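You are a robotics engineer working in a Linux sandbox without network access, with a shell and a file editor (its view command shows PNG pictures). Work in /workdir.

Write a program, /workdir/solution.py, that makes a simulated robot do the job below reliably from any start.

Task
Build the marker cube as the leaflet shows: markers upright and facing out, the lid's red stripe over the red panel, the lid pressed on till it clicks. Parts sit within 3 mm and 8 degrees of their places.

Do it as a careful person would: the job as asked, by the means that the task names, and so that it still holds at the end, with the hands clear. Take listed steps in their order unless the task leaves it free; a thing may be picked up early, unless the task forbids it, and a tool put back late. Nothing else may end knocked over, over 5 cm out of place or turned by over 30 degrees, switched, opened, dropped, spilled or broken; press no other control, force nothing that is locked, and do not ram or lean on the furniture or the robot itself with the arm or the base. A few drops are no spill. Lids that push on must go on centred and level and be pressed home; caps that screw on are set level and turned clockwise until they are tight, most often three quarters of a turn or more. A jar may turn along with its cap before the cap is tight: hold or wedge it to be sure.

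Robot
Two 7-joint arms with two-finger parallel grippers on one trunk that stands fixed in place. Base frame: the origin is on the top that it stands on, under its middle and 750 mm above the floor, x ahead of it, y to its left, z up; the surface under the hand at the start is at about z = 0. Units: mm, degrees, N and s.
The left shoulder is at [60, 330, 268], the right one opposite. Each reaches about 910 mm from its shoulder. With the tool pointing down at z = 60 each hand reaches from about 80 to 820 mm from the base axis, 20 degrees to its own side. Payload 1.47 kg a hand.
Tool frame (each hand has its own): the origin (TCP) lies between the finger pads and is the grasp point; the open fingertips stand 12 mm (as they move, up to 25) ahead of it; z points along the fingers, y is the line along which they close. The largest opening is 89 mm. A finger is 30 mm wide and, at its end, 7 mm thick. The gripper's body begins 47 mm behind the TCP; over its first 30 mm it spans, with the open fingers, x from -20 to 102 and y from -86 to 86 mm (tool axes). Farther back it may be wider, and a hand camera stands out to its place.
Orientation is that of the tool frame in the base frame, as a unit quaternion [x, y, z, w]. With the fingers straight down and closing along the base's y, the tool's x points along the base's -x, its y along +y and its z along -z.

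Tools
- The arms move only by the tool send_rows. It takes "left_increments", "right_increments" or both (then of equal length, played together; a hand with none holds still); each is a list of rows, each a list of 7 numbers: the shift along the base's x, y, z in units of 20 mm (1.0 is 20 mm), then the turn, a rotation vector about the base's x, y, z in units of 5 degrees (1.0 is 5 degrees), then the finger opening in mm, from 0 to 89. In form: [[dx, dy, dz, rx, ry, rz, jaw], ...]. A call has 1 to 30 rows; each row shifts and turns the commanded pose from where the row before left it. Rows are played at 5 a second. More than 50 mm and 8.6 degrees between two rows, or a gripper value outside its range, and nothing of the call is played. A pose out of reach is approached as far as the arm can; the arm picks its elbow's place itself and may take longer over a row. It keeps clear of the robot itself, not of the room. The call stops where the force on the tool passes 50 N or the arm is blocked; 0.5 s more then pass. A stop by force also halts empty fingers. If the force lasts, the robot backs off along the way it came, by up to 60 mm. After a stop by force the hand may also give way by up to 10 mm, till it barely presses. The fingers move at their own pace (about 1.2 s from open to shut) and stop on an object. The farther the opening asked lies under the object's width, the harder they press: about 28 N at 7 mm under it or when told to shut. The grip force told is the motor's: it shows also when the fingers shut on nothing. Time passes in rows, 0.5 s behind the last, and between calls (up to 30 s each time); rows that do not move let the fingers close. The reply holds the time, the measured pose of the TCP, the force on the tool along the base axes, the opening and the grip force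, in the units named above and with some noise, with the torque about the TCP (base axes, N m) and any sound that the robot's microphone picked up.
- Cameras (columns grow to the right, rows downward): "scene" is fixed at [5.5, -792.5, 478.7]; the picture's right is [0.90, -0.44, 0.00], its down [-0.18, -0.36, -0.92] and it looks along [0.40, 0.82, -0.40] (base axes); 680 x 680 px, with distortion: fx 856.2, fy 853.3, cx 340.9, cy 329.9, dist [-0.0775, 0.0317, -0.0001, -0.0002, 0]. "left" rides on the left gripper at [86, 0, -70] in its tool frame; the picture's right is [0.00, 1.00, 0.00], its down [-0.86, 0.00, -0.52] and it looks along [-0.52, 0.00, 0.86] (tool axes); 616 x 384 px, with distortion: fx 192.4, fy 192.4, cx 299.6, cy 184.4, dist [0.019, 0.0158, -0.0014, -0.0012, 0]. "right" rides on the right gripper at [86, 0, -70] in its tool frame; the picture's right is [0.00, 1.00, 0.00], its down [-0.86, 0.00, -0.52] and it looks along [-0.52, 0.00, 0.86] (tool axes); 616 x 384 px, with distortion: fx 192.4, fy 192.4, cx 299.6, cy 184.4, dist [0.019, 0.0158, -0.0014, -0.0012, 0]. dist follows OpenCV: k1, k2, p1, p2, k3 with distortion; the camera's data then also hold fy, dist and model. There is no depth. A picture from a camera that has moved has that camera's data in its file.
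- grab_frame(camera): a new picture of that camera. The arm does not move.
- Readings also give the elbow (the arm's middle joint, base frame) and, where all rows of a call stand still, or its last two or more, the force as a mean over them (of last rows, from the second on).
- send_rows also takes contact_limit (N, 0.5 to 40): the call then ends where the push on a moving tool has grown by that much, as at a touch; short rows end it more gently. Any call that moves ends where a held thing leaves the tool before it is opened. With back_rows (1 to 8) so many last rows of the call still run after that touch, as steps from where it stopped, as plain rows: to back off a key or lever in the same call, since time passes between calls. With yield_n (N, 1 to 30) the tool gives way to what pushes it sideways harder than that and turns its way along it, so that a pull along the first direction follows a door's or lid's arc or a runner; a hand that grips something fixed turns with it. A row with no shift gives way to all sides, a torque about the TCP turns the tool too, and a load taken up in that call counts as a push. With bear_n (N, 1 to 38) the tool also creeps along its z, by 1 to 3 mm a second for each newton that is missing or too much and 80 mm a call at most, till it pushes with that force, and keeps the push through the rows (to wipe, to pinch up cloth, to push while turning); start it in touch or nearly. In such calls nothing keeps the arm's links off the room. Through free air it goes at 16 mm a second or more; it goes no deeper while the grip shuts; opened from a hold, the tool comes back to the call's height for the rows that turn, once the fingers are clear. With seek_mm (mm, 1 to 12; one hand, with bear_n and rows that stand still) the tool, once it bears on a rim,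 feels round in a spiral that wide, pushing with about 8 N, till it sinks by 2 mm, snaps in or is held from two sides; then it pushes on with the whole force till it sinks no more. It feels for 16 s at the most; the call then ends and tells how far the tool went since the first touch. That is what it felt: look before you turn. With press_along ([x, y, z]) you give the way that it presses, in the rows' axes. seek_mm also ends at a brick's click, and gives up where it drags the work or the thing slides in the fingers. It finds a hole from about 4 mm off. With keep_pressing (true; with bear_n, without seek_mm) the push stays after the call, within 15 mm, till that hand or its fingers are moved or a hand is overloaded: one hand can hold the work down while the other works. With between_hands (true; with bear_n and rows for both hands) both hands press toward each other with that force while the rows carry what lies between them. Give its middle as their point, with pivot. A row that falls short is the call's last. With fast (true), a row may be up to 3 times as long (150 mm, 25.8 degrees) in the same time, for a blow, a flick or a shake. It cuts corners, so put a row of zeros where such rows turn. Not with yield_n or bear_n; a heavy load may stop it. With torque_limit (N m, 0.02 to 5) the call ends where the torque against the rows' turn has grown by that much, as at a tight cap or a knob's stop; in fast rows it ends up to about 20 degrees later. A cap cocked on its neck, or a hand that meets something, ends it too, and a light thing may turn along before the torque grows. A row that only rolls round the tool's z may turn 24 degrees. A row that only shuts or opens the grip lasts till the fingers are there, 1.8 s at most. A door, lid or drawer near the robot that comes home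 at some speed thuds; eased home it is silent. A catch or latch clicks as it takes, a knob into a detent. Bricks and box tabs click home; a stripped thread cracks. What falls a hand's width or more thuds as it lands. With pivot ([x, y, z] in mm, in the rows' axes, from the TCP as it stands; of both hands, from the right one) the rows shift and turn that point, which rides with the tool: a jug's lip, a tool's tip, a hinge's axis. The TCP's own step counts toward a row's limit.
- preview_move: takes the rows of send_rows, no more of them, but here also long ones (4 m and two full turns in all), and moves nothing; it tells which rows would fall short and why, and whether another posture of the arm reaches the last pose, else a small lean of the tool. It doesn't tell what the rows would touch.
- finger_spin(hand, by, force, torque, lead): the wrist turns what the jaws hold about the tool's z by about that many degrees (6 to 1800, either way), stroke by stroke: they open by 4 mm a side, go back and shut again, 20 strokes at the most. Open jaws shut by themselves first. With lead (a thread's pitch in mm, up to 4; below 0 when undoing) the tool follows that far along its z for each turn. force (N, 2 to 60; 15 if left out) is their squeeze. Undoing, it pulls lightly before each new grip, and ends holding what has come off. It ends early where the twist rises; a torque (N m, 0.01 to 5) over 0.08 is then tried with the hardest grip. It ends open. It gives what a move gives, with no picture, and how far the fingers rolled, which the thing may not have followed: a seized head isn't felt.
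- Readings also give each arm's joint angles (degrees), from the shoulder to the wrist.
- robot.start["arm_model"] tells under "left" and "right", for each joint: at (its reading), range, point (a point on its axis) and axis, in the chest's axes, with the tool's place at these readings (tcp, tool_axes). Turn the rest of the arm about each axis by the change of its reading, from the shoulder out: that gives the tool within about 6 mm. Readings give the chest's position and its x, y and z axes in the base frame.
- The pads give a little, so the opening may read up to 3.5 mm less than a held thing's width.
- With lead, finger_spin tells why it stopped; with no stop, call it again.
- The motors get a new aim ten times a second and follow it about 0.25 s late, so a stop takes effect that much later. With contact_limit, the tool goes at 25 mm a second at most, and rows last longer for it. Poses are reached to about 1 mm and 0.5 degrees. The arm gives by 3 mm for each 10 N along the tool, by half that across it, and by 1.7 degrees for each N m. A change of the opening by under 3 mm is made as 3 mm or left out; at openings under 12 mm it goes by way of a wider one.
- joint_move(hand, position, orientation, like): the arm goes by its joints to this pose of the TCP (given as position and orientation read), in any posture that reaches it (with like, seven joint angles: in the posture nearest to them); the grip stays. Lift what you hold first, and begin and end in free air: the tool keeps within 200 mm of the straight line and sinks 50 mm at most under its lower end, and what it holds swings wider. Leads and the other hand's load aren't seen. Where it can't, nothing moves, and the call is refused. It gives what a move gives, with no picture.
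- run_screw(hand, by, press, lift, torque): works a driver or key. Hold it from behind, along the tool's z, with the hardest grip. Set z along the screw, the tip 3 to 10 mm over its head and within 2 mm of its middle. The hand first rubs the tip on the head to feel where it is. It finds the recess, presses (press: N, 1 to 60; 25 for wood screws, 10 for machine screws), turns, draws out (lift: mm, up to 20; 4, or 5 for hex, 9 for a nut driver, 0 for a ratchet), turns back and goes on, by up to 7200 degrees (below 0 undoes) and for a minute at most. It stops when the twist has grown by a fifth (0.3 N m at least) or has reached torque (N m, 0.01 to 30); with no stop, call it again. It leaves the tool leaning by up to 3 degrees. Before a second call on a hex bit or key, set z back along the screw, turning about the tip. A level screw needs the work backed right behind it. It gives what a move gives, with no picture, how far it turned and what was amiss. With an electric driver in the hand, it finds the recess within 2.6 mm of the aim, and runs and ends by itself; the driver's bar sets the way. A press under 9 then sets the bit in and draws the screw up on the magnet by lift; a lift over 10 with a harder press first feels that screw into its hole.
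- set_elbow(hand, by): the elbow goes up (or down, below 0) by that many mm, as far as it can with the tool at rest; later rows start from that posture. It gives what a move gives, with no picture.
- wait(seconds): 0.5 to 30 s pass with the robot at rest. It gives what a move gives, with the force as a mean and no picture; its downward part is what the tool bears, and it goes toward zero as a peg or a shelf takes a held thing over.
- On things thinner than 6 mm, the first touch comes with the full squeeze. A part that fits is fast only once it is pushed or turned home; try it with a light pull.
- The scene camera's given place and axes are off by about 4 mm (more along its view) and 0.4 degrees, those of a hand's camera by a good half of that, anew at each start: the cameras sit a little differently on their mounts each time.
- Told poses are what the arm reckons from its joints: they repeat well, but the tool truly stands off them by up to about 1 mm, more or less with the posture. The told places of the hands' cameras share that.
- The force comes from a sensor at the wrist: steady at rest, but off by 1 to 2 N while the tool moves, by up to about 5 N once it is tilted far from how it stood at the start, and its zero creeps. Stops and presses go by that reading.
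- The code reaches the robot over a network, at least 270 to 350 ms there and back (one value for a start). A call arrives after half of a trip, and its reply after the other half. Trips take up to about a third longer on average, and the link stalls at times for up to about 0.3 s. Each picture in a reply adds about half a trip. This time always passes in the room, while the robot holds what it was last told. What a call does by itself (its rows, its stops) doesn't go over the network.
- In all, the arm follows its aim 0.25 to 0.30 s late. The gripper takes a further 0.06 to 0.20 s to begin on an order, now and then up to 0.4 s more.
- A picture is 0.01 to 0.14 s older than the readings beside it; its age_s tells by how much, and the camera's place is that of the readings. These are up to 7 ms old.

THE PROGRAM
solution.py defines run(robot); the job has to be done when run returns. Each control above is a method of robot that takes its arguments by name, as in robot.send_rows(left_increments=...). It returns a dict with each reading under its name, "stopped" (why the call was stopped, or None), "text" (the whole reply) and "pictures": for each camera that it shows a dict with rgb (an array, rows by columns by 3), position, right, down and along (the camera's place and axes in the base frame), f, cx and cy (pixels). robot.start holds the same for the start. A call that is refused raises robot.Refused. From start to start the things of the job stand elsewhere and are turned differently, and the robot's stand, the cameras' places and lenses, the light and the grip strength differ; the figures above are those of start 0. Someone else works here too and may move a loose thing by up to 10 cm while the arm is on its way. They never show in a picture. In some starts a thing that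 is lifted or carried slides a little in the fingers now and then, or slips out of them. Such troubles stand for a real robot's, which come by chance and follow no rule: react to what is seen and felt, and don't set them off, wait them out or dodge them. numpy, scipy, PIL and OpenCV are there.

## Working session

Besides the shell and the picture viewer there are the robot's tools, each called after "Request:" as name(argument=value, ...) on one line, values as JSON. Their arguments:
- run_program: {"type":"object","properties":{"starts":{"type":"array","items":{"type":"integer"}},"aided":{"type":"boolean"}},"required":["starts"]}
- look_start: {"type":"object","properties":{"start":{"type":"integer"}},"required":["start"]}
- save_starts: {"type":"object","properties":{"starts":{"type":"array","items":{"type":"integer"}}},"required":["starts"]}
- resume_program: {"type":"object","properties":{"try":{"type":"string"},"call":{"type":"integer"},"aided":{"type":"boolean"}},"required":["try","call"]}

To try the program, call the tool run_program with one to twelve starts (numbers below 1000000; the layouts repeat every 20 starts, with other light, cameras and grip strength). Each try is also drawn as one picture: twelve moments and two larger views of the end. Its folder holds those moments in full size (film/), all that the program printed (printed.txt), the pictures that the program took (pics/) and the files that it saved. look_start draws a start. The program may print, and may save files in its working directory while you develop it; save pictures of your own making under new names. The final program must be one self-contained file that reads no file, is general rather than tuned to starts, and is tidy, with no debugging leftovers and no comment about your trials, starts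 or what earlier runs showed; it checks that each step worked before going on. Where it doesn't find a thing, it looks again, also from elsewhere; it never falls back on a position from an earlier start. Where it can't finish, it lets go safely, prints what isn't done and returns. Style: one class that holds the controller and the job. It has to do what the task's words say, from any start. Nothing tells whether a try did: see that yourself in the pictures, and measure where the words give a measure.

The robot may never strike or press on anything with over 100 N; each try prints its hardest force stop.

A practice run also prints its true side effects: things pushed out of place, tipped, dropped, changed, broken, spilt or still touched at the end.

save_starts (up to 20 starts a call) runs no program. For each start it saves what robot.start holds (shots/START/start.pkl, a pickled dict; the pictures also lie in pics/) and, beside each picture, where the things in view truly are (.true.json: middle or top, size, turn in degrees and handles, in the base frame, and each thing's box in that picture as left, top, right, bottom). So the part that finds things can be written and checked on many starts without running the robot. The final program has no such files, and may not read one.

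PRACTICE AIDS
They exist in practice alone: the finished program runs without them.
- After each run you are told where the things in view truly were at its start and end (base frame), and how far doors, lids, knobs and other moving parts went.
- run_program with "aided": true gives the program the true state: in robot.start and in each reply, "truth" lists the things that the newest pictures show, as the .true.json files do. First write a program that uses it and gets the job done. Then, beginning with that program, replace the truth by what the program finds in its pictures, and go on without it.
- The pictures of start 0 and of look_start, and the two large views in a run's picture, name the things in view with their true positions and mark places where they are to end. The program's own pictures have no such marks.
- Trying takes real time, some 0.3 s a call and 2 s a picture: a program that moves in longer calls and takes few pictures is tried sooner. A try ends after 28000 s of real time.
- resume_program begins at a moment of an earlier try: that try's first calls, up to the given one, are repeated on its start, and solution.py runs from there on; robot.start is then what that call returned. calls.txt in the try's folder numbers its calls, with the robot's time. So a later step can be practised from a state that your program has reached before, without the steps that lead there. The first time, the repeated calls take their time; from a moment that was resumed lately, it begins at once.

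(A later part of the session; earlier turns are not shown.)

```bash
cd /workdir; cat src/e_see.py src/f_grip.py src/g_find.py
```

```text
# ---------------------------------------------------------------- colours

def ramp(values, low, high):
    return np.clip((values - low) / (high - low), 0, 1)


def table_colour(view):
    """The colour of the bare table, which is the brightest large thing below the camera."""
    rows, columns = np.mgrid[2:int(view.centre[1]) + 20:4, 2:view.rgb.shape[1]:4]
    rays = pixel_rays(view, np.stack([columns, rows], -1))
    colours = view.rgb[rows, columns].reshape(-1, 3)
    ground = view.camera[:3, 3] - rays * (view.camera[2, 3] / np.minimum(rays[:, 2], -1e-3))[:, None]
    below = (abs(ground[:, 0] - 300) < 220) & (abs(ground[:, 1]) < 700)
    plain = colours.min(1) > 0.65 * colours.max(1)
    colours = colours[below & plain] if (below & plain).sum() > 200 else colours
    brightness = colours.mean(1)
    return np.median(colours[brightness > 0.8 * np.percentile(brightness, 95)], axis=0)


def colour_maps(view):
    """For each pixel, how well it matches each colour, from 0 to 1."""
    red, green, blue = np.moveaxis(cv2.GaussianBlur(view.rgb, (0, 0), 0.6) / table_colour(view), -1, 0)
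    top = np.maximum(np.maximum(red, green), blue)
    scale = top + 0.08
    maps = np.zeros(top.shape + (8,), np.float32)
    maps[..., RED] = ramp((red - np.maximum(green, blue)) / scale, 0.18, 0.42)
    maps[..., GREEN] = ramp((green - np.maximum(red, blue)) / scale, 0.05, 0.2)
    maps[..., BLUE] = ramp((blue - np.maximum(red, green)) / scale, 0.15, 0.31)
    maps[..., YELLOW] = ramp((np.minimum(red, green) - blue) / scale, 0.1, 0.32)
    plain = 1 - maps.max(-1)
    maps[..., DARK] = plain * ramp(-top, -0.62, -0.15)
    maps[..., LIGHT] = plain * ramp(top, 0.35, 0.9)
    return maps


def colours_at(view, pixels):
    return np.concatenate([sample(half, pixels) for half in view.maps], axis=-1)


def make_view(picture, camera, gripper, loads=()):
    view = SimpleNamespace(rgb=picture["rgb"].astype(np.float32), camera=camera, gripper=gripper, loads=loads,
                           focal=np.array([picture["f"], picture.get("fy", picture["f"])]),
                           centre=np.array([picture["cx"], picture["cy"]]),
                           dist=np.array(picture.get("dist", np.zeros(5)), float))
    maps = colour_maps(view)
    view.maps = [np.ascontiguousarray(maps[..., :4]), np.ascontiguousarray(maps[..., 4:])]
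    rows, columns = np.mgrid[2:maps.shape[0]:4, 2:maps.shape[1]:4]
    owner = cast([gripper, *loads], camera[:3, 3], pixel_rays(view, np.stack([columns, rows], -1)))[2]
    view.hidden = cv2.resize((owner >= 0).reshape(rows.shape).astype(np.float32), maps.shape[1::-1])
    return view


# ---------------------------------------------------------------- fitting shapes to pictures

def side_lines(body, origin):
    """Points on the lines where the sight from origin grazes the body's cylinders."""
    rows = [np.empty((0, 6))]
    for solid in body.shape.solids:
        offset = (apply(inverse(body.pose), origin) - solid.centre)[:2]
        if solid.bore is None or solid.half[2] < 4 or np.linalg.norm(offset) <= solid.half[0]:
            continue
        spread = np.degrees(np.arccos(solid.half[0] / np.linalg.norm(offset)))
        for sign, height in product((-1, 1), spaced(solid.half[2], body.shape.spacing)):
            point = solid.centre + solid.half[0] * heading(bearing(offset) + sign * spread) + height * UP
            rows.append([[*point, *UP]])
    return np.vstack(rows)


def outline(view, body, others):
    """The body's edges that part two colours in this view."""
    origin = view.camera[:3, 3]
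    edges = np.vstack([body.shape.edges, side_lines(body, origin)])
    edges = edges[in_picture(view, project(view, apply(body.pose, edges[:, :3])), 5)]
    points = apply(body.pose, edges[:, :3])
    rays, reach = unit(points - origin), np.linalg.norm(points - origin, axis=1)
    across = np.cross(rays, edges[:, 3:] @ body.pose[:3, :3].T)
    length, across = np.linalg.norm(across, axis=1), unit(across)
    offsets = np.array([-0.05, 0.05, -1.3, 1.3]) / view.focal[0]
    probes = unit(rays + offsets[:, None, None] * across).reshape(-1, 3)
    bodies = [body, view.gripper, *view.loads, *others]
    distance, colour, owner = (found.reshape(4, -1) for found in cast(bodies, origin, probes))
    keep = (((owner[:2] == 0) & (abs(distance[:2] - reach) < 1.5)).any(0) & (distance[:2].min(0) > reach - 1.5)
            & (colour[0] != colour[1]) & (colour[:2] == colour[2:]).all(0) & (colour != UNSURE).all(0)
            & (colour[0] + colour[1] != LIGHT + GROUND) & (length > 0.25))
    points, across = points[keep], across[keep]
    pixels = project(view, points)
    along = unit(project(view, points + 0.1 * edges[keep, 3:] @ body.pose[:3, :3].T) - pixels)
    normals = along[:, ::-1] * [1, -1]
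    normals *= np.sign(np.sum(normals * (project(view, points + 0.1 * across) - pixels), axis=1))[:, None]
    return SimpleNamespace(view=view, local=edges[keep, :3], normals=normals, before=colour[0, keep],
                           after=colour[1, keep])


def match_edges(edges, pixels, reach):
    """Looks across each expected edge for its change of colour; sets target and weight."""
    steps = np.arange(-reach - 2, reach + 2.01, 0.5)
    each, along = np.arange(len(pixels)), edges.normals[:, ::-1] * [1, -1]
    line = pixels[:, None] + steps[:, None] * edges.normals[:, None]
    strips = line + np.array([-1, 0, 1])[:, None, None, None] * along[:, None]
    colours = colours_at(edges.view, strips).mean(0)
    colours[..., LIGHT] *= 0.5
    level = colours[each, :, edges.after] - colours[each, :, edges.before]
    change = (level[:, 4:] - level[:, :-4])[:, 2:-2]
    best = np.argmax(change * (1 - 0.3 * (steps[4:-4] / reach) ** 2), axis=1)
    strength, best = change[each, best], best + 4
    rgb = sample(edges.view.rgb, strips).mean(0)
    profile = np.einsum("nsc,nc->ns", rgb, rgb[each, best + 3] - rgb[each, best - 3])
    slope = np.zeros_like(profile)
    slope[:, 1:-1] = profile[:, 2:] - profile[:, :-2]
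    best += np.argmax(slope[each[:, None], best[:, None] + np.arange(-2, 3)], axis=1) - 2
    left, middle, right = (slope[each, best + step] for step in (-1, 0, 1))
    peak = np.clip((right - left) / (2 * np.maximum(2 * middle - left - right, 1e-6)), -1, 1)
    edges.target = pixels + (steps[best] + 0.5 * peak)[:, None] * edges.normals
    edges.weight = ramp(strength, 0.08, 0.3) * in_picture(edges.view, edges.target, 3)


def edge_errors(edges, pose, camera=None):
    pixels = project(edges.view, apply(pose, edges.local), camera)
    return np.sum((pixels - edges.target) * edges.normals, axis=1)


def robust_solve(errors, weights, values, spreads, tolerance):
    """Gauss-Newton with outliers cut off; spreads say how far each value may be from zero."""
    free = np.flatnonzero(spreads)
    for _ in range(4):
        current = errors(values)
        slopes = np.stack([(errors(values + 0.01 * np.eye(len(values))[k]) - current) / 0.01 for k in free], 1)
        trust = weights / (1 + (current / tolerance) ** 2) ** 2
        prior = 1 / spreads[free] ** 2
        values = values.copy()
        values[free] -= np.linalg.solve(slopes.T * trust @ slopes + np.diag(prior),
                                        slopes.T * trust @ current + prior * values[free])
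    return values


def fit(body, views, others, spreads, reaches=(5, 3, 2, 1.5), frame=None):
    """Moves a body till its outline lies on the pictures' edges.

    spreads say how freely it may shift along and turn about the axes of frame.
    Returns the moved body, with the share of its outline that was found as its score.
    """
    frame = shift(*body.pose[:3, 3]) if frame is None else frame
    values, spreads = np.zeros(6), np.array(spreads, float)

    def pose_at(step):
        return frame @ nudged(np.eye(4), step) @ inverse(frame) @ body.pose

    def errors(step):
        return np.concatenate([edge_errors(edges, pose_at(step)) for edges in found])

    moved = SimpleNamespace(**vars(body))
    moved.score, moved.seen = 0.0, 0
    for reach in reaches:
        found = [edges for edges in (outline(view, moved, others) for view in views) if len(edges.local)]
        moved.seen = sum(len(edges.local) for edges in found)
        if moved.seen < 10:
            moved.score = 0.0
            break
        for edges in found:
            match_edges(edges, project(edges.view, apply(moved.pose, edges.local)), reach)
        weights = np.concatenate([edges.weight for edges in found])
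        values = robust_solve(errors, weights, values, spreads, 0.6 * reach)
        moved.pose = pose_at(values)
        moved.score = float(np.mean((weights > 0.2) & (abs(errors(values)) < 1.3)))
    return moved


def height_evidence(body, view, others):
    """How well the picture shows those edges of a body that would shift if it were higher or lower."""
    edges = outline(view, body, others)
    if not len(edges.local):
        return 0.0
    points = apply(body.pose, edges.local)
    pixels = project(view, points)
    telling = np.sum((project(view, points - UP) - pixels) * edges.normals, axis=1) ** 2
    match_edges(edges, pixels, 1)
    return np.sum(telling * edges.weight / (1 + edge_errors(edges, body.pose) ** 2)) / (telling.sum() + 0.3)


def fit_camera(body, views, others):
    """The correction of the camera's place that makes views of a level body agree, and the body's pose.

    Each view may also be shifted a little, since the arm stands off its told pose.
    """
    told = [view.camera for view in views]
    spreads = np.array([2, 2, 2, 0.25, 0.25, 0.25, 10, 10, 0, 0, 0, 10, *[0.4] * 3 * len(views)])
    values = np.zeros(len(spreads))

    def cameras(step):
        return [shift(*off) @ camera @ nudged(np.eye(4), step[:6]) for camera, off in zip(told, step[12:].reshape(-1, 3))]

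    def errors(step):
        pose = nudged(body.pose, step[6:12])
        return np.concatenate([edge_errors(edges, pose, camera) for edges, camera in zip(found, cameras(step))])

    for reach in (6, 4, 3, 2, 1.5):
        moved = SimpleNamespace(shape=body.shape, pose=nudged(body.pose, values[6:12]))
        found = [outline(SimpleNamespace(**{**vars(view), "camera": camera}), moved, others)
                 for view, camera in zip(views, cameras(values))]
        for edges in found:
            match_edges(edges, project(edges.view, apply(moved.pose, edges.local)), reach)
        weights = np.concatenate([edges.weight for edges in found])
        values = robust_solve(errors, 0.2 * weights, values, spreads, 0.6 * reach)
    score = np.mean((weights > 0.2) & (abs(errors(values)) < 1))
    return nudged(np.eye(4), values[:6]), nudged(body.pose, values[6:12]), score

# ---------------------------------------------------------------- the gripper

CAMERA_MOUNT = shift(85.8, 0, -70.7) @ turn(y=-31.1) @ turn(z=90)


def finger_reach(opening):
    """How far the fingertips stand ahead of the TCP; the fingers swing on links 55 mm long."""
    return np.sqrt(55 ** 2 - (opening / 2 - 8.2) ** 2) - 30


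def gripper_body(pose, opening):
    """The parts of the gripper that hide things from its camera, a little oversize."""
    tip, inner = finger_reach(opening), opening / 2 - 1
    solids = [box(UNSURE, (0, 0, -90), (76, 110, 86))]
    for side in (-1, 1):
        solids += [box(UNSURE, (0, side * (inner + 5), tip - 24), (34, 10, 52)),
                   box(UNSURE, (0, side * (inner + 8), tip - 39), (34, 16, 40)),
                   box(UNSURE, (0, side * (inner + 17), tip - 55), (38, 30, 40))]
    return SimpleNamespace(shape=shape(solids), pose=pose)


# ---------------------------------------------------------------- finding parts

CELL = 4.0                                                  # the step of the search grid
BENCH = np.array([[110.0, -600.0], [540.0, 680.0]])         # corners of the ground that is searched
SIGHT = 480.0                                               # farther off, a part is too small in a picture
RECOGNISED = 0.38                                           # the least quality of a fit that is believed
CONFIRMED = 0.45                                            # the same for close views


def unhidden(view, points):
    """The pixels of points, and which of them are in the picture, near enough and clear of the fingers."""
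    pixels = project(view, points)
    near = np.linalg.norm(points - view.camera[:3, 3], axis=-1) < SIGHT
    return pixels, near & in_picture(view, pixels, 1) & (sample(view.hidden, pixels) < 0.5)


def colour_volume(views, low, high):
    """How well the views together show each colour in each cell of a grid: an array by colour, z, x and y."""
    x, y, z = np.arange(low[0], high[0], CELL), np.arange(low[1], high[1], CELL), np.arange(0, 124, CELL)
    volume = np.zeros((UNSURE, len(z), len(x), len(y)), np.float32)
    for level, height in enumerate(z):
        cells = np.stack(np.meshgrid(x, y, height, indexing="ij"), -1)[:, :, 0]
        total, count = 0.0, 0.5
        for view in views:
            pixels, seen = unhidden(view, cells)
            total, count = total + colours_at(view, pixels) * seen[..., None], count + seen
        volume[:, level] = np.moveaxis(total[..., :UNSURE], -1, 0) / count
    return volume


def bare_spots(volume, low):
    """Places within easy reach where the volume shows plain table all round."""
    bare = cv2.blur(volume[LIGHT, 0], (19, 19)) > 0.5
    bare &= cv2.dilate(cv2.blur(volume[DARK, 0], (3, 3)), np.ones((19, 19))) < 0.2
    spots = low + 7 * CELL * np.argwhere(bare[::7, ::7])
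    return [shift(x, y) for x, y in spots if 160 < x < 400 and abs(y) < 520]


def depth_in(solid, points):
    """How far points lie inside a solid; below zero they are outside."""
    offset = abs(points - solid.centre)
    if solid.bore is None:
        return (solid.half - offset).min(-1)
    radius = np.linalg.norm(offset[:, :2], axis=1)
    return np.min([solid.half[2] - offset[:, 2], solid.half[0] - radius, radius - (solid.bore or -np.inf)], axis=0)


def grid_in(low, high, spacing):
    axes = [(a + b) / 2 + spaced((b - a) / 2, spacing) for a, b in zip(low, high)]
    return np.array(list(product(*axes)))


def pattern(body):
    """Points that tell a body: (colour, weight, points) for each of its colours and for the air around it."""
    solids, groups = body.shape.solids, []
    colours = [body.colour] if body.colour else {solid.colour for solid in solids} - {UNSURE}
    for colour in colours:
        inside = []
        for index, solid in enumerate(solids):
            if solid.colour == colour:
                points = grid_in(solid.centre - solid.half, solid.centre + solid.half, CELL)
                keep = depth_in(solid, points) >= 0
                for later in solids[index + 1:]:
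                    keep &= (later.colour == colour) | (depth_in(later, points) < -2.5)
                inside += list(points[keep])
        groups += [(colour, 1 / len(colours), np.array(inside))] if inside else []
    if body.colour:
        points = grid_in(body.shape.low - 10, body.shape.high + 10, CELL)
        depth = np.max([depth_in(solid, points) for solid in solids], axis=0)
        groups.append((body.colour, -0.7, points[(depth < -5) & (depth > -10)]))
    chance = np.random.default_rng(0)
    return [(colour, weight, chance.permutation(points)[:150]) for colour, weight, points in groups]


def rests(body):
    """The ways in which a body may rest on level ground, with its middle over the origin."""
    standing = {"weight": [0], "post": range(0, 90, 30), "panel": range(0, 180, 10)}.get(body.kind, range(0, 360, 8))
    lying = {"weight": range(0, 360, 20), "post": range(0, 180, 8), "panel": range(0, 180, 15)}.get(body.kind, [])
    on_side = shift(0, body.shape.high[2] / 2, body.shape.high[1]) @ turn(x=90)
    return [turn(z=yaw) for yaw in standing] + [turn(z=yaw) @ on_side for yaw in lying]


def candidates(body, volume, low, count):
    """The poses at which the colours in the volume fit a body best."""
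    margin, size = 22, volume.shape[2:]
    padded = np.pad(volume, ((0, 0), (0, 0), (margin, margin), (margin, margin)))
    poses = [raised(rest, floor) for rest in rests(body) for floor in (0, BOARD)]
    groups, scores = pattern(body), np.zeros((len(poses), *size), np.float32)
    for score, pose in zip(scores, poses):
        for colour, weight, points in groups:
            cells = np.round(apply(pose, points) / CELL).astype(int) + [margin, margin, 0]
            cells = cells[cells[:, 2] >= 0]
            score += weight / len(cells) * sum(padded[colour, z, x:x + size[0], y:y + size[1]] for x, y, z in cells)
    found = []
    for _ in range(count):
        index, x, y = np.unravel_index(scores.argmax(), scores.shape)
        found.append(shift(*(low + CELL * np.array([x, y]))) @ poses[index])
        scores[:, max(x - 5, 0):x + 6, max(y - 5, 0):y + 6] = -1
    return found


def agreement(body, views, others):
    """How well the pictures show the body's colours where it would be seen."""
    points = apply(body.pose, grid_in(body.shape.low, body.shape.high, max(body.shape.high - body.shape.low) / 12))
    matches = [np.zeros(5)]
    for view in views:
        pixels, seen = unhidden(view, points)
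        _, colour, owner = cast([body, *others], view.camera[:3, 3], unit(points[seen] - view.camera[:3, 3]))
        shown = (owner == 0) & (colour == body.colour if body.colour else colour != UNSURE)
        matches.append(colours_at(view, pixels[seen])[np.arange(len(colour)), colour][shown])
    return float(np.mean(np.concatenate(matches)))


def middle(body):
    return apply(body.pose, (body.shape.low + body.shape.high) / 2)


def at(body, pose):
    return SimpleNamespace(**{**vars(body), "pose": pose})


def overlaps(body, others):
    """Whether a good part of a body lies where others are."""
    points = apply(body.pose, pattern(body)[0][2])
    depths = [depth_in(solid, apply(inverse(other.pose), points)) for other in others for solid in other.shape.solids
              if solid.colour != UNSURE and np.linalg.norm(middle(other) - middle(body)) < 150]
    return bool(depths) and np.mean(np.max(depths, axis=0) > -1.5) > 0.3


def likenesses(body):
    """The poses from which a fit has to start to tell which way round a body is."""
    centre = shift(*(body.shape.low + body.shape.high) / 2)
    standing = tilt(body.pose) < 45
    spins = {"panel": (0, 180), "post": (0, -22, 22, 45) if standing else (0,)}.get(body.kind, (0,))
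    rolls = (0,) if standing or body.kind != "panel" else (0, 180)
    return [body.pose @ centre @ turn(z=spin) @ turn(y=roll) @ inverse(centre) for spin in spins for roll in rolls]


def levelled(body):
    """The pose at which a body rests flat on the table or a board, if it nearly does."""
    upward, centre = body.pose[2, :3], middle(body)
    axis = np.argmax(abs(upward))
    lean = np.degrees(np.cross(body.pose[:3, axis] * np.sign(upward[axis]), UP))
    bottom = centre[2] - (body.shape.high - body.shape.low)[axis] / 2
    floor = BOARD if bottom > BOARD / 2 else 0
    if np.linalg.norm(lean) > (2.5 if body.kind in ("base", "lid") else 6) or abs(bottom - floor) > 4:
        return None
    return shift(*centre + (floor - bottom) * UP) @ turn(*lean) @ shift(*-centre) @ body.pose


def rated(body, views, others):
    body.quality = body.score * agreement(body, views, others)
    return body


def settled(body, views, others, starts=None):
    """Fits a roughly placed body; its quality, from 0 to 1, says how much the result looks like it."""
    frame, depth = shift(*middle(body)), 6 if len(views) > 1 else 1
    fits = [fit(at(body, pose), views, others, [10, 10, depth, 1.5, 1.5, 10], (7, 4, 2.5, 1.5), frame)
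            for pose in starts or [body.pose]]
    body = max((rated(fitted, views, others) for fitted in fits), key=lambda fitted: fitted.quality)
    level = levelled(body)
    if level is not None:
        body = fit(at(body, level), views, others, [3, 3, 0.5, 0, 0, 3], (2.5, 1.5), shift(*middle(body)))
    return rated(body, views, others)


def find(body, views, others, volume, low):
    """The body where it fits the pictures best and nothing else is, or None."""
    rough = [at(body, pose) for pose in candidates(body, volume, low, 16)]
    found = []
    for guess in [guess for guess in rough if not overlaps(guess, others)][:4]:
        showing = [view for view in views if unhidden(view, middle(guess)[None])[1][0]]
        showing.sort(key=lambda view: np.linalg.norm(view.camera[:3, 3] - middle(guess)))
        found.append(settled(guess, showing[:1 if body.kind == "base" else 5], others, likenesses(guess)))
    found = [fitted for fitted in found if fitted.quality > RECOGNISED and not overlaps(fitted, others)]
    return max(found, key=lambda fitted: fitted.quality, default=None)
```

```bash
cd /workdir; cat src/h_plan.py src/m_arm.py
```

```text
# ---------------------------------------------------------------- the arms

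HANDS = ("left", "right")
OTHER = {"left": "right", "right": "left"}
SIDE = {"left": 1, "right": -1}
SHOULDERS = {hand: np.array([60.0, 330.0 * SIDE[hand], 268.0]) for hand in HANDS}
PARKED = {hand: tool_pose((250, 530 * SIDE[hand], 340), 120 * SIDE[hand]) for hand in HANDS}
SURVEY = {hand: [tool_pose((x, y * SIDE[hand], z), yaw * SIDE[hand])
                 for x, y, z, yaw in ((330, 400, 300, 90), (300, 380, 220, 180), (330, 200, 220, 90), (330, 130, 240, 0))]
          for hand in HANDS}
CLEAR_HEIGHT = 128.0        # over everything on the bench, the finished cube included


def azimuth(hand, pose):
    return bearing(pose[:3, 3] - SHOULDERS[hand])


def twist(hand, pose):
    """How far the wrist is rolled from its middle, where the camera is on the side away from the shoulder."""
    return wrap(tool_yaw(pose) - azimuth(hand, pose) - 180)


def route(hand, start, goal, height):
    """Short legs that lead up to a height, across and down, rolling the wrist the way that keeps it off its limit."""
    first, last = (raised(pose, max(0, height - pose[2, 3])) for pose in (start, goal))
    roll = twist(hand, last) - twist(hand, first)
    leans = [turn(z=-tool_yaw(pose)) @ shift(*-pose[:3, 3]) @ pose for pose in (first, last)]
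    count = int(max(abs(roll) / 32, gap(first, last) / 135)) + 1
    poses = []
    for share in np.arange(1, count + 1) / count:
        place = shift(*(first[:3, 3] * (1 - share) + last[:3, 3] * share))
        yaw = azimuth(hand, place) + 180 + twist(hand, first) + share * roll
        poses.append(place @ turn(z=yaw) @ nudged(leans[0], share * step_between(*leans)))
    return ([[first]] * int(first[2, 3] > start[2, 3] + 3) + [poses[index:index + 2] for index in range(0, count, 2)]
            + [[goal]] * int(last[2, 3] > goal[2, 3]))


def strain(hand, pose):
    """How near a pose brings the arm, elbow up, to the ends of its reach or of its wrist's travel."""
    along = pose[:3, 2]
    wrist = pose[:3, 3] - 247 * along - SHOULDERS[hand]
    outward = heading(bearing(wrist))
    joint = wrist - 76 * unit(outward - (outward @ along) * along)
    span = np.linalg.norm(joint)
    bend = np.arccos(np.clip((span ** 2 + 360 ** 2 - 298 ** 2) / (2 * span * 360), -1, 1))
    slope = np.arcsin(joint[2] / span) - bend - np.radians(12.4)
    hinge = np.cross(np.cos(slope) * outward + np.sin(slope) * UP, along)
    flex = np.degrees(np.arcsin(np.linalg.norm(hinge)))
    flipped = hinge @ np.cross(UP, outward) < -0.15
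    roll = SIDE[hand] * np.degrees(np.arctan2(hinge @ pose[:3, 0], -hinge @ pose[:3, 1]))
    excess = [(145 - span) / 8, (120 - span) / 2, (span - 590) / 20, (span - 625) / 2, (22 - flex) / 4, 4 * flipped,
              (roll - 95) / 15, (-roll - 130) / 10, (abs(roll) - 152) / 2]
    return np.maximum(excess, 0).sum() + abs(roll + 50) / 300 + span / 1000


# ---------------------------------------------------------------- choosing grips

def gripper_blocks(opening):
    """The gripper as blocks seen along the fingers, mirrored in y: middle, half sizes and how far ahead they end."""
    inner, tip = opening / 2, finger_reach(opening)
    return np.array([(0, inner + 3.5, 15, 3.5, tip), (0, inner + 7, 15, 7, tip - 13), (0, inner + 22, 15, 17, tip - 37),
                     (0, inner + 34, 15, 14, -35), (0, 0, 30, 53, -47), (90, 0, 16, 15, -58), (55, 0, 25, 7, -80),
                     (-40, 0, 14, 17, -87), (0, 0, 45, 45, -153)])


def obstacle_points(hand, bodies):
    """Points all over the bodies, the arms' columns, the other arm's shoulder and the pole between them."""
    columns = [(SHOULDERS[hand], 62, 0), (SHOULDERS[OTHER[hand]], 62, 0), (SHOULDERS[OTHER[hand]], 108, 180), (UP, 30, 0)]
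    points = [place * [1, 1, 0] + radius * heading(angle) + height * UP for place, radius, foot in columns
              for angle in range(0, 360, 10) for height in range(foot, 360, 20)]
    for body in bodies:
        inside = [grid_in(solid.centre - solid.half, solid.centre + solid.half, 8) for solid in body.shape.solids]
        points += list(apply(body.pose, np.vstack([body.shape.edges[::3, :3], *inside])))
    return np.array(points)


def crowding(pose, opening, obstacles, back):
    """How near the gripper comes to obstacles on its way to a pose, and to the clutter behind x = back."""
    blocks = gripper_blocks(opening)
    local = apply(inverse(pose), obstacles)
    local = local[(abs(local[:, :2]) < 125).all(1) & (local[:, 2] < 45)]
    local[:, 1] = abs(local[:, 1])
    aside = (abs(local[:, None, :2] - blocks[:, :2]) - blocks[:, 2:4]).max(-1)
    room = np.maximum(aside, local[:, None, 2] - blocks[:, 4]).min(initial=50)
    corners = apply(pose, [(x + a * wide, b * (y + long), front) for x, y, wide, long, front in blocks for a, b in CORNERS])
    beyond = np.max(corners[:, 0] - 0.7 * corners[:, 2]) - back
    room = min(room, corners[2 * len(CORNERS):, 2].min() - BOARD)
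    return max(0, 12 - room) / 8 + max(0, 4 - room) * 1.5 + max(0, beyond) / 12


def top_grip(part, yaw, pitch=0, higher=0):
    """A grip from the top, with which a part can be put in unless it is steep; pose is the tool's in the part's frame."""
    kind = KINDS[part.kind]
    tips = tool_pose(UP * (kind.tips + higher + 0.17 * abs(pitch)), yaw, pitch)
    return SimpleNamespace(pose=tips @ shift(z=-finger_reach(kind.width)), width=kind.width, opening=kind.opening,
                           depth=part.shape.high[2] - kind.tips + 0.2 * abs(pitch), spare=4, spin=None,
                           pitch=pitch,  #dev
                           steep=abs(pitch) > kind.pitch)


def side_grip(part, spin, roll=0, pitch=0):
    """A grip from the side, which leaves the top free for the other hand unless it is steep."""
    side = SIDE_GRIPS[part.kind]
    place = (0, 0.17 * abs(pitch) - side.past, side.height + 0.2 * pitch)
    tips = turn(z=spin) @ tool_pose(place, -90, 90 + pitch) @ turn(z=roll)
    return SimpleNamespace(pose=tips @ shift(z=-finger_reach(side.width)), width=side.width, opening=side.opening,
                           depth=part.shape.high[1] + side.past + 0.2 * abs(pitch), spare=side.past, spin=spin,
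                           pitch='s%d' % pitch,  #dev
                           steep=pitch != 0)


def grips(part):
    """The grips with which the fingers point roughly down on a part as it rests."""
    kind = KINDS[part.kind]
    if tilt(part.pose) < 45:
        found = [top_grip(part, yaw, pitch) for yaw in kind.turns for pitch in (0, -20, 20, -35, 35, -50, 50)]
        return [grip for grip in found if not (grip.steep and part.kind == "panel")]
    if tilt(part.pose) > 135 or part.kind == "lid":
        return []
    spin = min(kind.turns, key=lambda spin: (part.pose @ side_grip(part, spin).pose)[2, 2])
    pitches = (0,) if part.kind == "panel" else (0, -20, 20, -35, 35)
    return [side_grip(part, spin, roll, pitch) for roll in (0, 180) for pitch in pitches]


def meeting(giver, part, grip, base):
    """Where a part is handed over, leaning toward the other hand and away from the base; and that hand's grip."""
    spin = (0 if giver == "left" else 180) - grip.spin
    place = max((shift(270, y * SIDE[giver], 160) for y in (0, 120)), key=lambda place: gap(place, base.pose))
    return place @ turn(x=45 * SIDE[giver]) @ turn(z=spin), top_grip(part, 180 - spin, higher=2)


def seat_turns(part):
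    """The turns about its own axis with which a part fits its seat."""
    return KINDS[part.kind].turns if part.kind in ("weight", "post") else (0,)

# ---------------------------------------------------------------- the controller and the job

ATTEMPTS = 6                # for each part
NUDGES = [(0, 0), (0, 0), *(1.0 * heading(angle)[:2] for angle in (0, 180, 90, 270))]


class CubeBuilder:
    """Finds the parts, puts them in one by one and checks each step; a step that fails raises RuntimeError."""

    def __init__(self, robot):
        self.robot, self.reading = robot, robot.start
        self.jaw = {hand: 89.0 for hand in HANDS}
        self.offset = {hand: np.zeros(3) for hand in HANDS}
        self.correction = {hand: np.eye(4) for hand in HANDS}
        self.loads = {}
        self.base, self.parts, self.holders = make_base(), make_parts(), []
        self.back, self.spots = BENCH[1, 0], []

    # ------------------------------------------------------------ moving

    def pose(self, hand):
        """The hand's pose, in the same frame as the places that its camera is told to have."""
        pose = shift(*(self.reading[f"{hand}_position"] + self.offset[hand]))
        pose[:3, :3] = Rotation.from_quat(self.reading[f"{hand}_orientation"]).as_matrix()
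        return pose

    def opening(self, hand):
        return self.reading[f"{hand}_opening"]

    def play(self, hand, rows, **options):
        """Plays rows, keeps track of what the hands carry and says whether a touch ended the call."""
        self.reading = self.robot.send_rows(**{f"{hand}_increments": rows}, **options)
        log_move(self, hand, options)  #dev
        stopped = self.reading["stopped"] or ""
        for carrier, load in list(self.loads.items()):
            load.part.pose = self.pose(carrier) @ load.hold
            if self.opening(carrier) < load.width - 2.5 or (carrier == hand and "left the tool" in stopped):
                load.part.lost = True
                del self.loads[carrier]
                raise RuntimeError("it slipped out of the fingers")
        if stopped and not options:
            raise RuntimeError(f"the {hand} arm was stopped")
        return bool(stopped)

    def glide(self, hand, poses, pace=35.0, **options):
        """Moves along straight lines through the poses; says whether a touch ended the move."""
        rows, last = [], self.pose(hand)
        self.goal = poses[-1]  #dev
        for pose in poses:
            step = step_between(last, pose)
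            count = int(max(np.linalg.norm(step[:3]) / pace, np.linalg.norm(step[3:]) / 8.2)) + 1
            rows += [[*(step[:3] / count / 20).tolist(), *(step[3:] / count / 5).tolist(), self.jaw[hand]]] * count
            last = pose
        return any(self.play(hand, rows[first:first + 30], **options) for first in range(0, len(rows), 30))

    def feel(self, hand, *poses):
        """Moves slowly through the poses till something is touched; says whether it was."""
        return self.glide(hand, poses, 5.0, contact_limit=6)

    def move(self, hand, *poses, pace=35.0):
        """Moves through the poses, and back again if the last one can't be reached."""
        start = self.pose(hand)
        for remaining in (poses, poses[-1:]):
            self.glide(hand, remaining, pace)
            if abs(step_between(poses[-1], self.pose(hand))).max() < 5:
                return
            self.raise_elbow(hand)
        self.glide(hand, [start], pace)
        raise RuntimeError(f"the {hand} arm fell short")

    def raise_elbow(self, hand):
        """Brings back an elbow that has wandered to the side."""
        if abs(self.reading[f"{hand}_joint angles"][2]) > 30:
            self.reading = self.robot.set_elbow(hand=hand, by=200)
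            log_move(self, hand, 'elbow')  #dev

    def set_jaw(self, hand, opening):
        self.jaw[hand] = float(opening)
        self.play(hand, [[0] * 6 + [self.jaw[hand]]])

    def press(self, hand, rows=1, **options):
        self.play(hand, [[0] * 6 + [self.jaw[hand]]] * rows, **options)

    def let_go(self, hand):
        self.set_jaw(hand, self.loads.pop(hand).grip.opening)

    def clear_height(self, hand):
        """The TCP's height at which the fingers and what they carry pass over everything."""
        load = self.loads.get(hand)
        if load is None:
            return CLEAR_HEIGHT + 28
        corners = list(product(*zip(load.part.shape.low, load.part.shape.high)))
        return CLEAR_HEIGHT + max(28, self.pose(hand)[2, 3] - apply(self.pose(hand) @ load.hold, corners)[:, 2].min())

    def lift(self, hand):
        missing = self.clear_height(hand) - self.pose(hand)[2, 3]
        if missing > 5:
            self.move(hand, raised(self.pose(hand), missing), pace=20)

    def travel(self, hand, goal, height=None):
        for leg in route(hand, self.pose(hand), goal, height or self.clear_height(hand)):
            self.move(hand, *leg)
            if self.pose(hand)[2, 3] > CLEAR_HEIGHT:
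                self.raise_elbow(hand)

    def unwind(self, hand):
        """Goes by the joints to the parking place, into the arm's natural posture."""
        goal, side = PARKED[hand], SIDE[hand]
        like = [-side * azimuth(hand, goal), -40, 0, 135, 0, 85, side * twist(hand, goal)]
        self.reading = self.robot.joint_move(hand=hand, position=goal[:3, 3].tolist(), like=[float(a) for a in like],
                                             orientation=Rotation.from_matrix(goal[:3, :3]).as_quat().tolist())
        self.goal = goal; log_move(self, hand, 'joint')  #dev

    def park(self, hand):
        if gap(self.pose(hand), PARKED[hand]) > 20:
            self.travel(hand, PARKED[hand])
        if abs(self.reading[f"{hand}_joint angles"][2]) > 60:
            self.unwind(hand)

    # ------------------------------------------------------------ looking

    def look(self, hand):
        picture = self.robot.grab_frame(camera=hand)["pictures"][hand]
        tool = told_camera(picture) @ inverse(CAMERA_MOUNT)
        self.offset[hand] += 0.25 * (tool - self.pose(hand))[:3, 3]
        loads = [at(load.part, tool @ load.hold) for carrier, load in self.loads.items() if carrier == hand]
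        view = make_view(picture, told_camera(picture) @ self.correction[hand], gripper_body(tool, self.opening(hand)), loads)
        log_view(self, hand, view, picture)  #dev
        return view

    def look_from(self, hand, pose):
        self.travel(hand, pose)
        return self.look(hand)

    def bodies(self, besides=None):
        """What is known to be on the bench."""
        absent = [besides, *(load.part for load in self.loads.values())]
        loose = [part for part in self.parts if not part.mounted and not part.lost]
        return [body for body in [self.base, *loose, *self.holders]
                if body.pose is not None and all(body is not other for other in absent)]

    def look_over(self, hand):
        """Views of the hand's half of the bench."""
        self.park(OTHER[hand])
        return [self.look_from(hand, pose) for pose in SURVEY[hand]]

    def look_round(self, hand, place):
        """Views of a place from three sides."""
        views = []
        for roll in (-110, -20, 70):
            yaw = azimuth(hand, shift(*place)) + 180 + SIDE[hand] * roll
            spot = np.clip((place + 50 * heading(yaw))[:2], (260, -560), (430, 600))
            outward = spot - SHOULDERS[hand][:2]
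            spot = SHOULDERS[hand][:2] + unit(outward) * min(np.linalg.norm(outward), 620)
            views.append(self.look_from(hand, tool_pose((*spot, 215), yaw)))
        return views

    def spot(self, body, views, low, high, volume=None):
        """Searches the views for a body between two corners of the ground; says whether it was found."""
        volume = colour_volume(views, low, high) if volume is None else volume
        found = find(body, views, self.bodies(body), volume, low)
        log('spot', body.name, found and (P(found.pose), round(found.quality, 2)))  #dev
        if found is not None:
            body.pose, body.lost = found.pose, False
        return found is not None

    def search(self, body, hand):
        """Looks for a body round the place where it was last, then all over the bench."""
        views = []
        if body.pose is not None:
            self.park(OTHER[hand])
            place = middle(body)
            views = self.look_round(hand, place)
            if body is not self.base and gap(body.pose, self.base.pose) < 90 and self.seated(body, views):
                return
            if self.spot(body, views, np.maximum(place[:2] - 180, BENCH[0]), np.minimum(place[:2] + 180, BENCH[1])):
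                return
        for looker in (OTHER[hand], hand):
            views += self.look_over(looker)
        if not self.spot(body, views, *BENCH):
            raise RuntimeError(f"the {body.name} is nowhere to be seen")

    def sight(self, body, views, starts=None, others=()):
        """Fits a body to close views; says whether it is where it was thought to be."""
        fitted = settled(body, views, [*self.bodies(body), *others], starts)
        log('sight', body.name, P(fitted.pose), 'moved', step_between(body.pose, fitted.pose).round(1), 'q', fitted.quality, fitted.score, fitted.seen)  #dev
        if fitted.quality > CONFIRMED:
            body.pose = fitted.pose
        return fitted.quality > CONFIRMED

    def sight_load(self, hand, view):
        """Finds how the carried part lies in the fingers, where it may have slid down."""
        load, tool = self.loads[hand], view.gripper.pose
        bare, others = SimpleNamespace(**{**vars(view), "loads": ()}), self.bodies()
        slides = np.arange(-7, 19)
        guesses = [at(load.part, raised(tool @ load.hold, -slide)) for slide in slides]
        evidence = np.array([height_evidence(guess, bare, others) for guess in guesses])
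        best = np.argmax(np.maximum(evidence, 0.45) - 0.005 * abs(slides))
        frame = tool_pose(apply(tool, 12 * UP), tool_yaw(tool))
        fitted = fit(guesses[best], [bare], others, [0.15, 0.5, 0.5, 0.3, 0.15, 0.3], (2, 1.5), frame)
        log('load', step_between(inverse(load.grip.pose), inverse(tool) @ fitted.pose), 'slide', slides[best], evidence[best], evidence[7], fitted.score, fitted.seen)  #dev
        view.loads = [fitted if fitted.score > 0.7 and fitted.seen > 15 else guesses[best]]
        load.hold = inverse(tool) @ view.loads[0].pose

    def calibrate(self, hand):
        """Looks at the base from several sides and heights to find where the hand's camera truly sits."""
        self.park(OTHER[hand])
        views = []
        for roll, back, height in ((-120, 20, 300), (-90, 60, 145), (-30, 10, 145), (30, 60, 145), (90, 10, 145), (100, 40, 300)):
            yaw = azimuth(hand, self.base.pose) + 180 + SIDE[hand] * roll
            views.append(self.look_from(hand, tool_pose(self.base.pose[:3, 3] + back * heading(yaw) + height * UP, yaw)))
        level = at(self.base, shift(*self.base.pose[:2, 3]) @ turn(z=bearing(self.base.pose[:, 0])))
        correction, pose, score = fit_camera(level, views, self.bodies(self.base))
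        log('calibrate', hand, step_between(np.eye(4), correction), P(pose), score)  #dev
        if score > 0.8:
            self.correction[hand], self.base.pose = self.correction[hand] @ correction, pose
        return score > 0.8

    def survey(self):
        """Sets the arms in order, calibrates both cameras on the base and notes where the parts are."""
        for hand in HANDS:
            self.move(hand, raised(self.pose(hand), max(0, 340 - self.pose(hand)[2, 3])))
        for hand in HANDS:
            self.unwind(hand)
        views = {hand: self.look_over(hand) for hand in HANDS}
        if not self.spot(self.base, sum(views.values(), []), *BENCH):
            self.search(self.base, "right")
        for hand in HANDS[::-1]:
            for _ in range(3):
                if self.calibrate(hand):
                    break
                self.search(self.base, hand)
            else:
                raise RuntimeError(f"the {hand} camera could not be calibrated")
            for view in views[hand]:
                view.camera = view.camera @ self.correction[hand]
        views = sum(views.values(), [])
        volume = colour_volume(views, *BENCH)
        for part in self.parts[::-1]:
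            if self.spot(part, views, *BENCH, volume) and part.kind == "panel" and tilt(part.pose) < 10:
                self.holders.append(SimpleNamespace(shape=rails_shape(), pose=part.pose))
        self.spots = bare_spots(volume, BENCH[0])
        log('spots', len(self.spots))  #dev
        self.back = max(body.pose[0, 3] for body in self.bodies()) + 25
```

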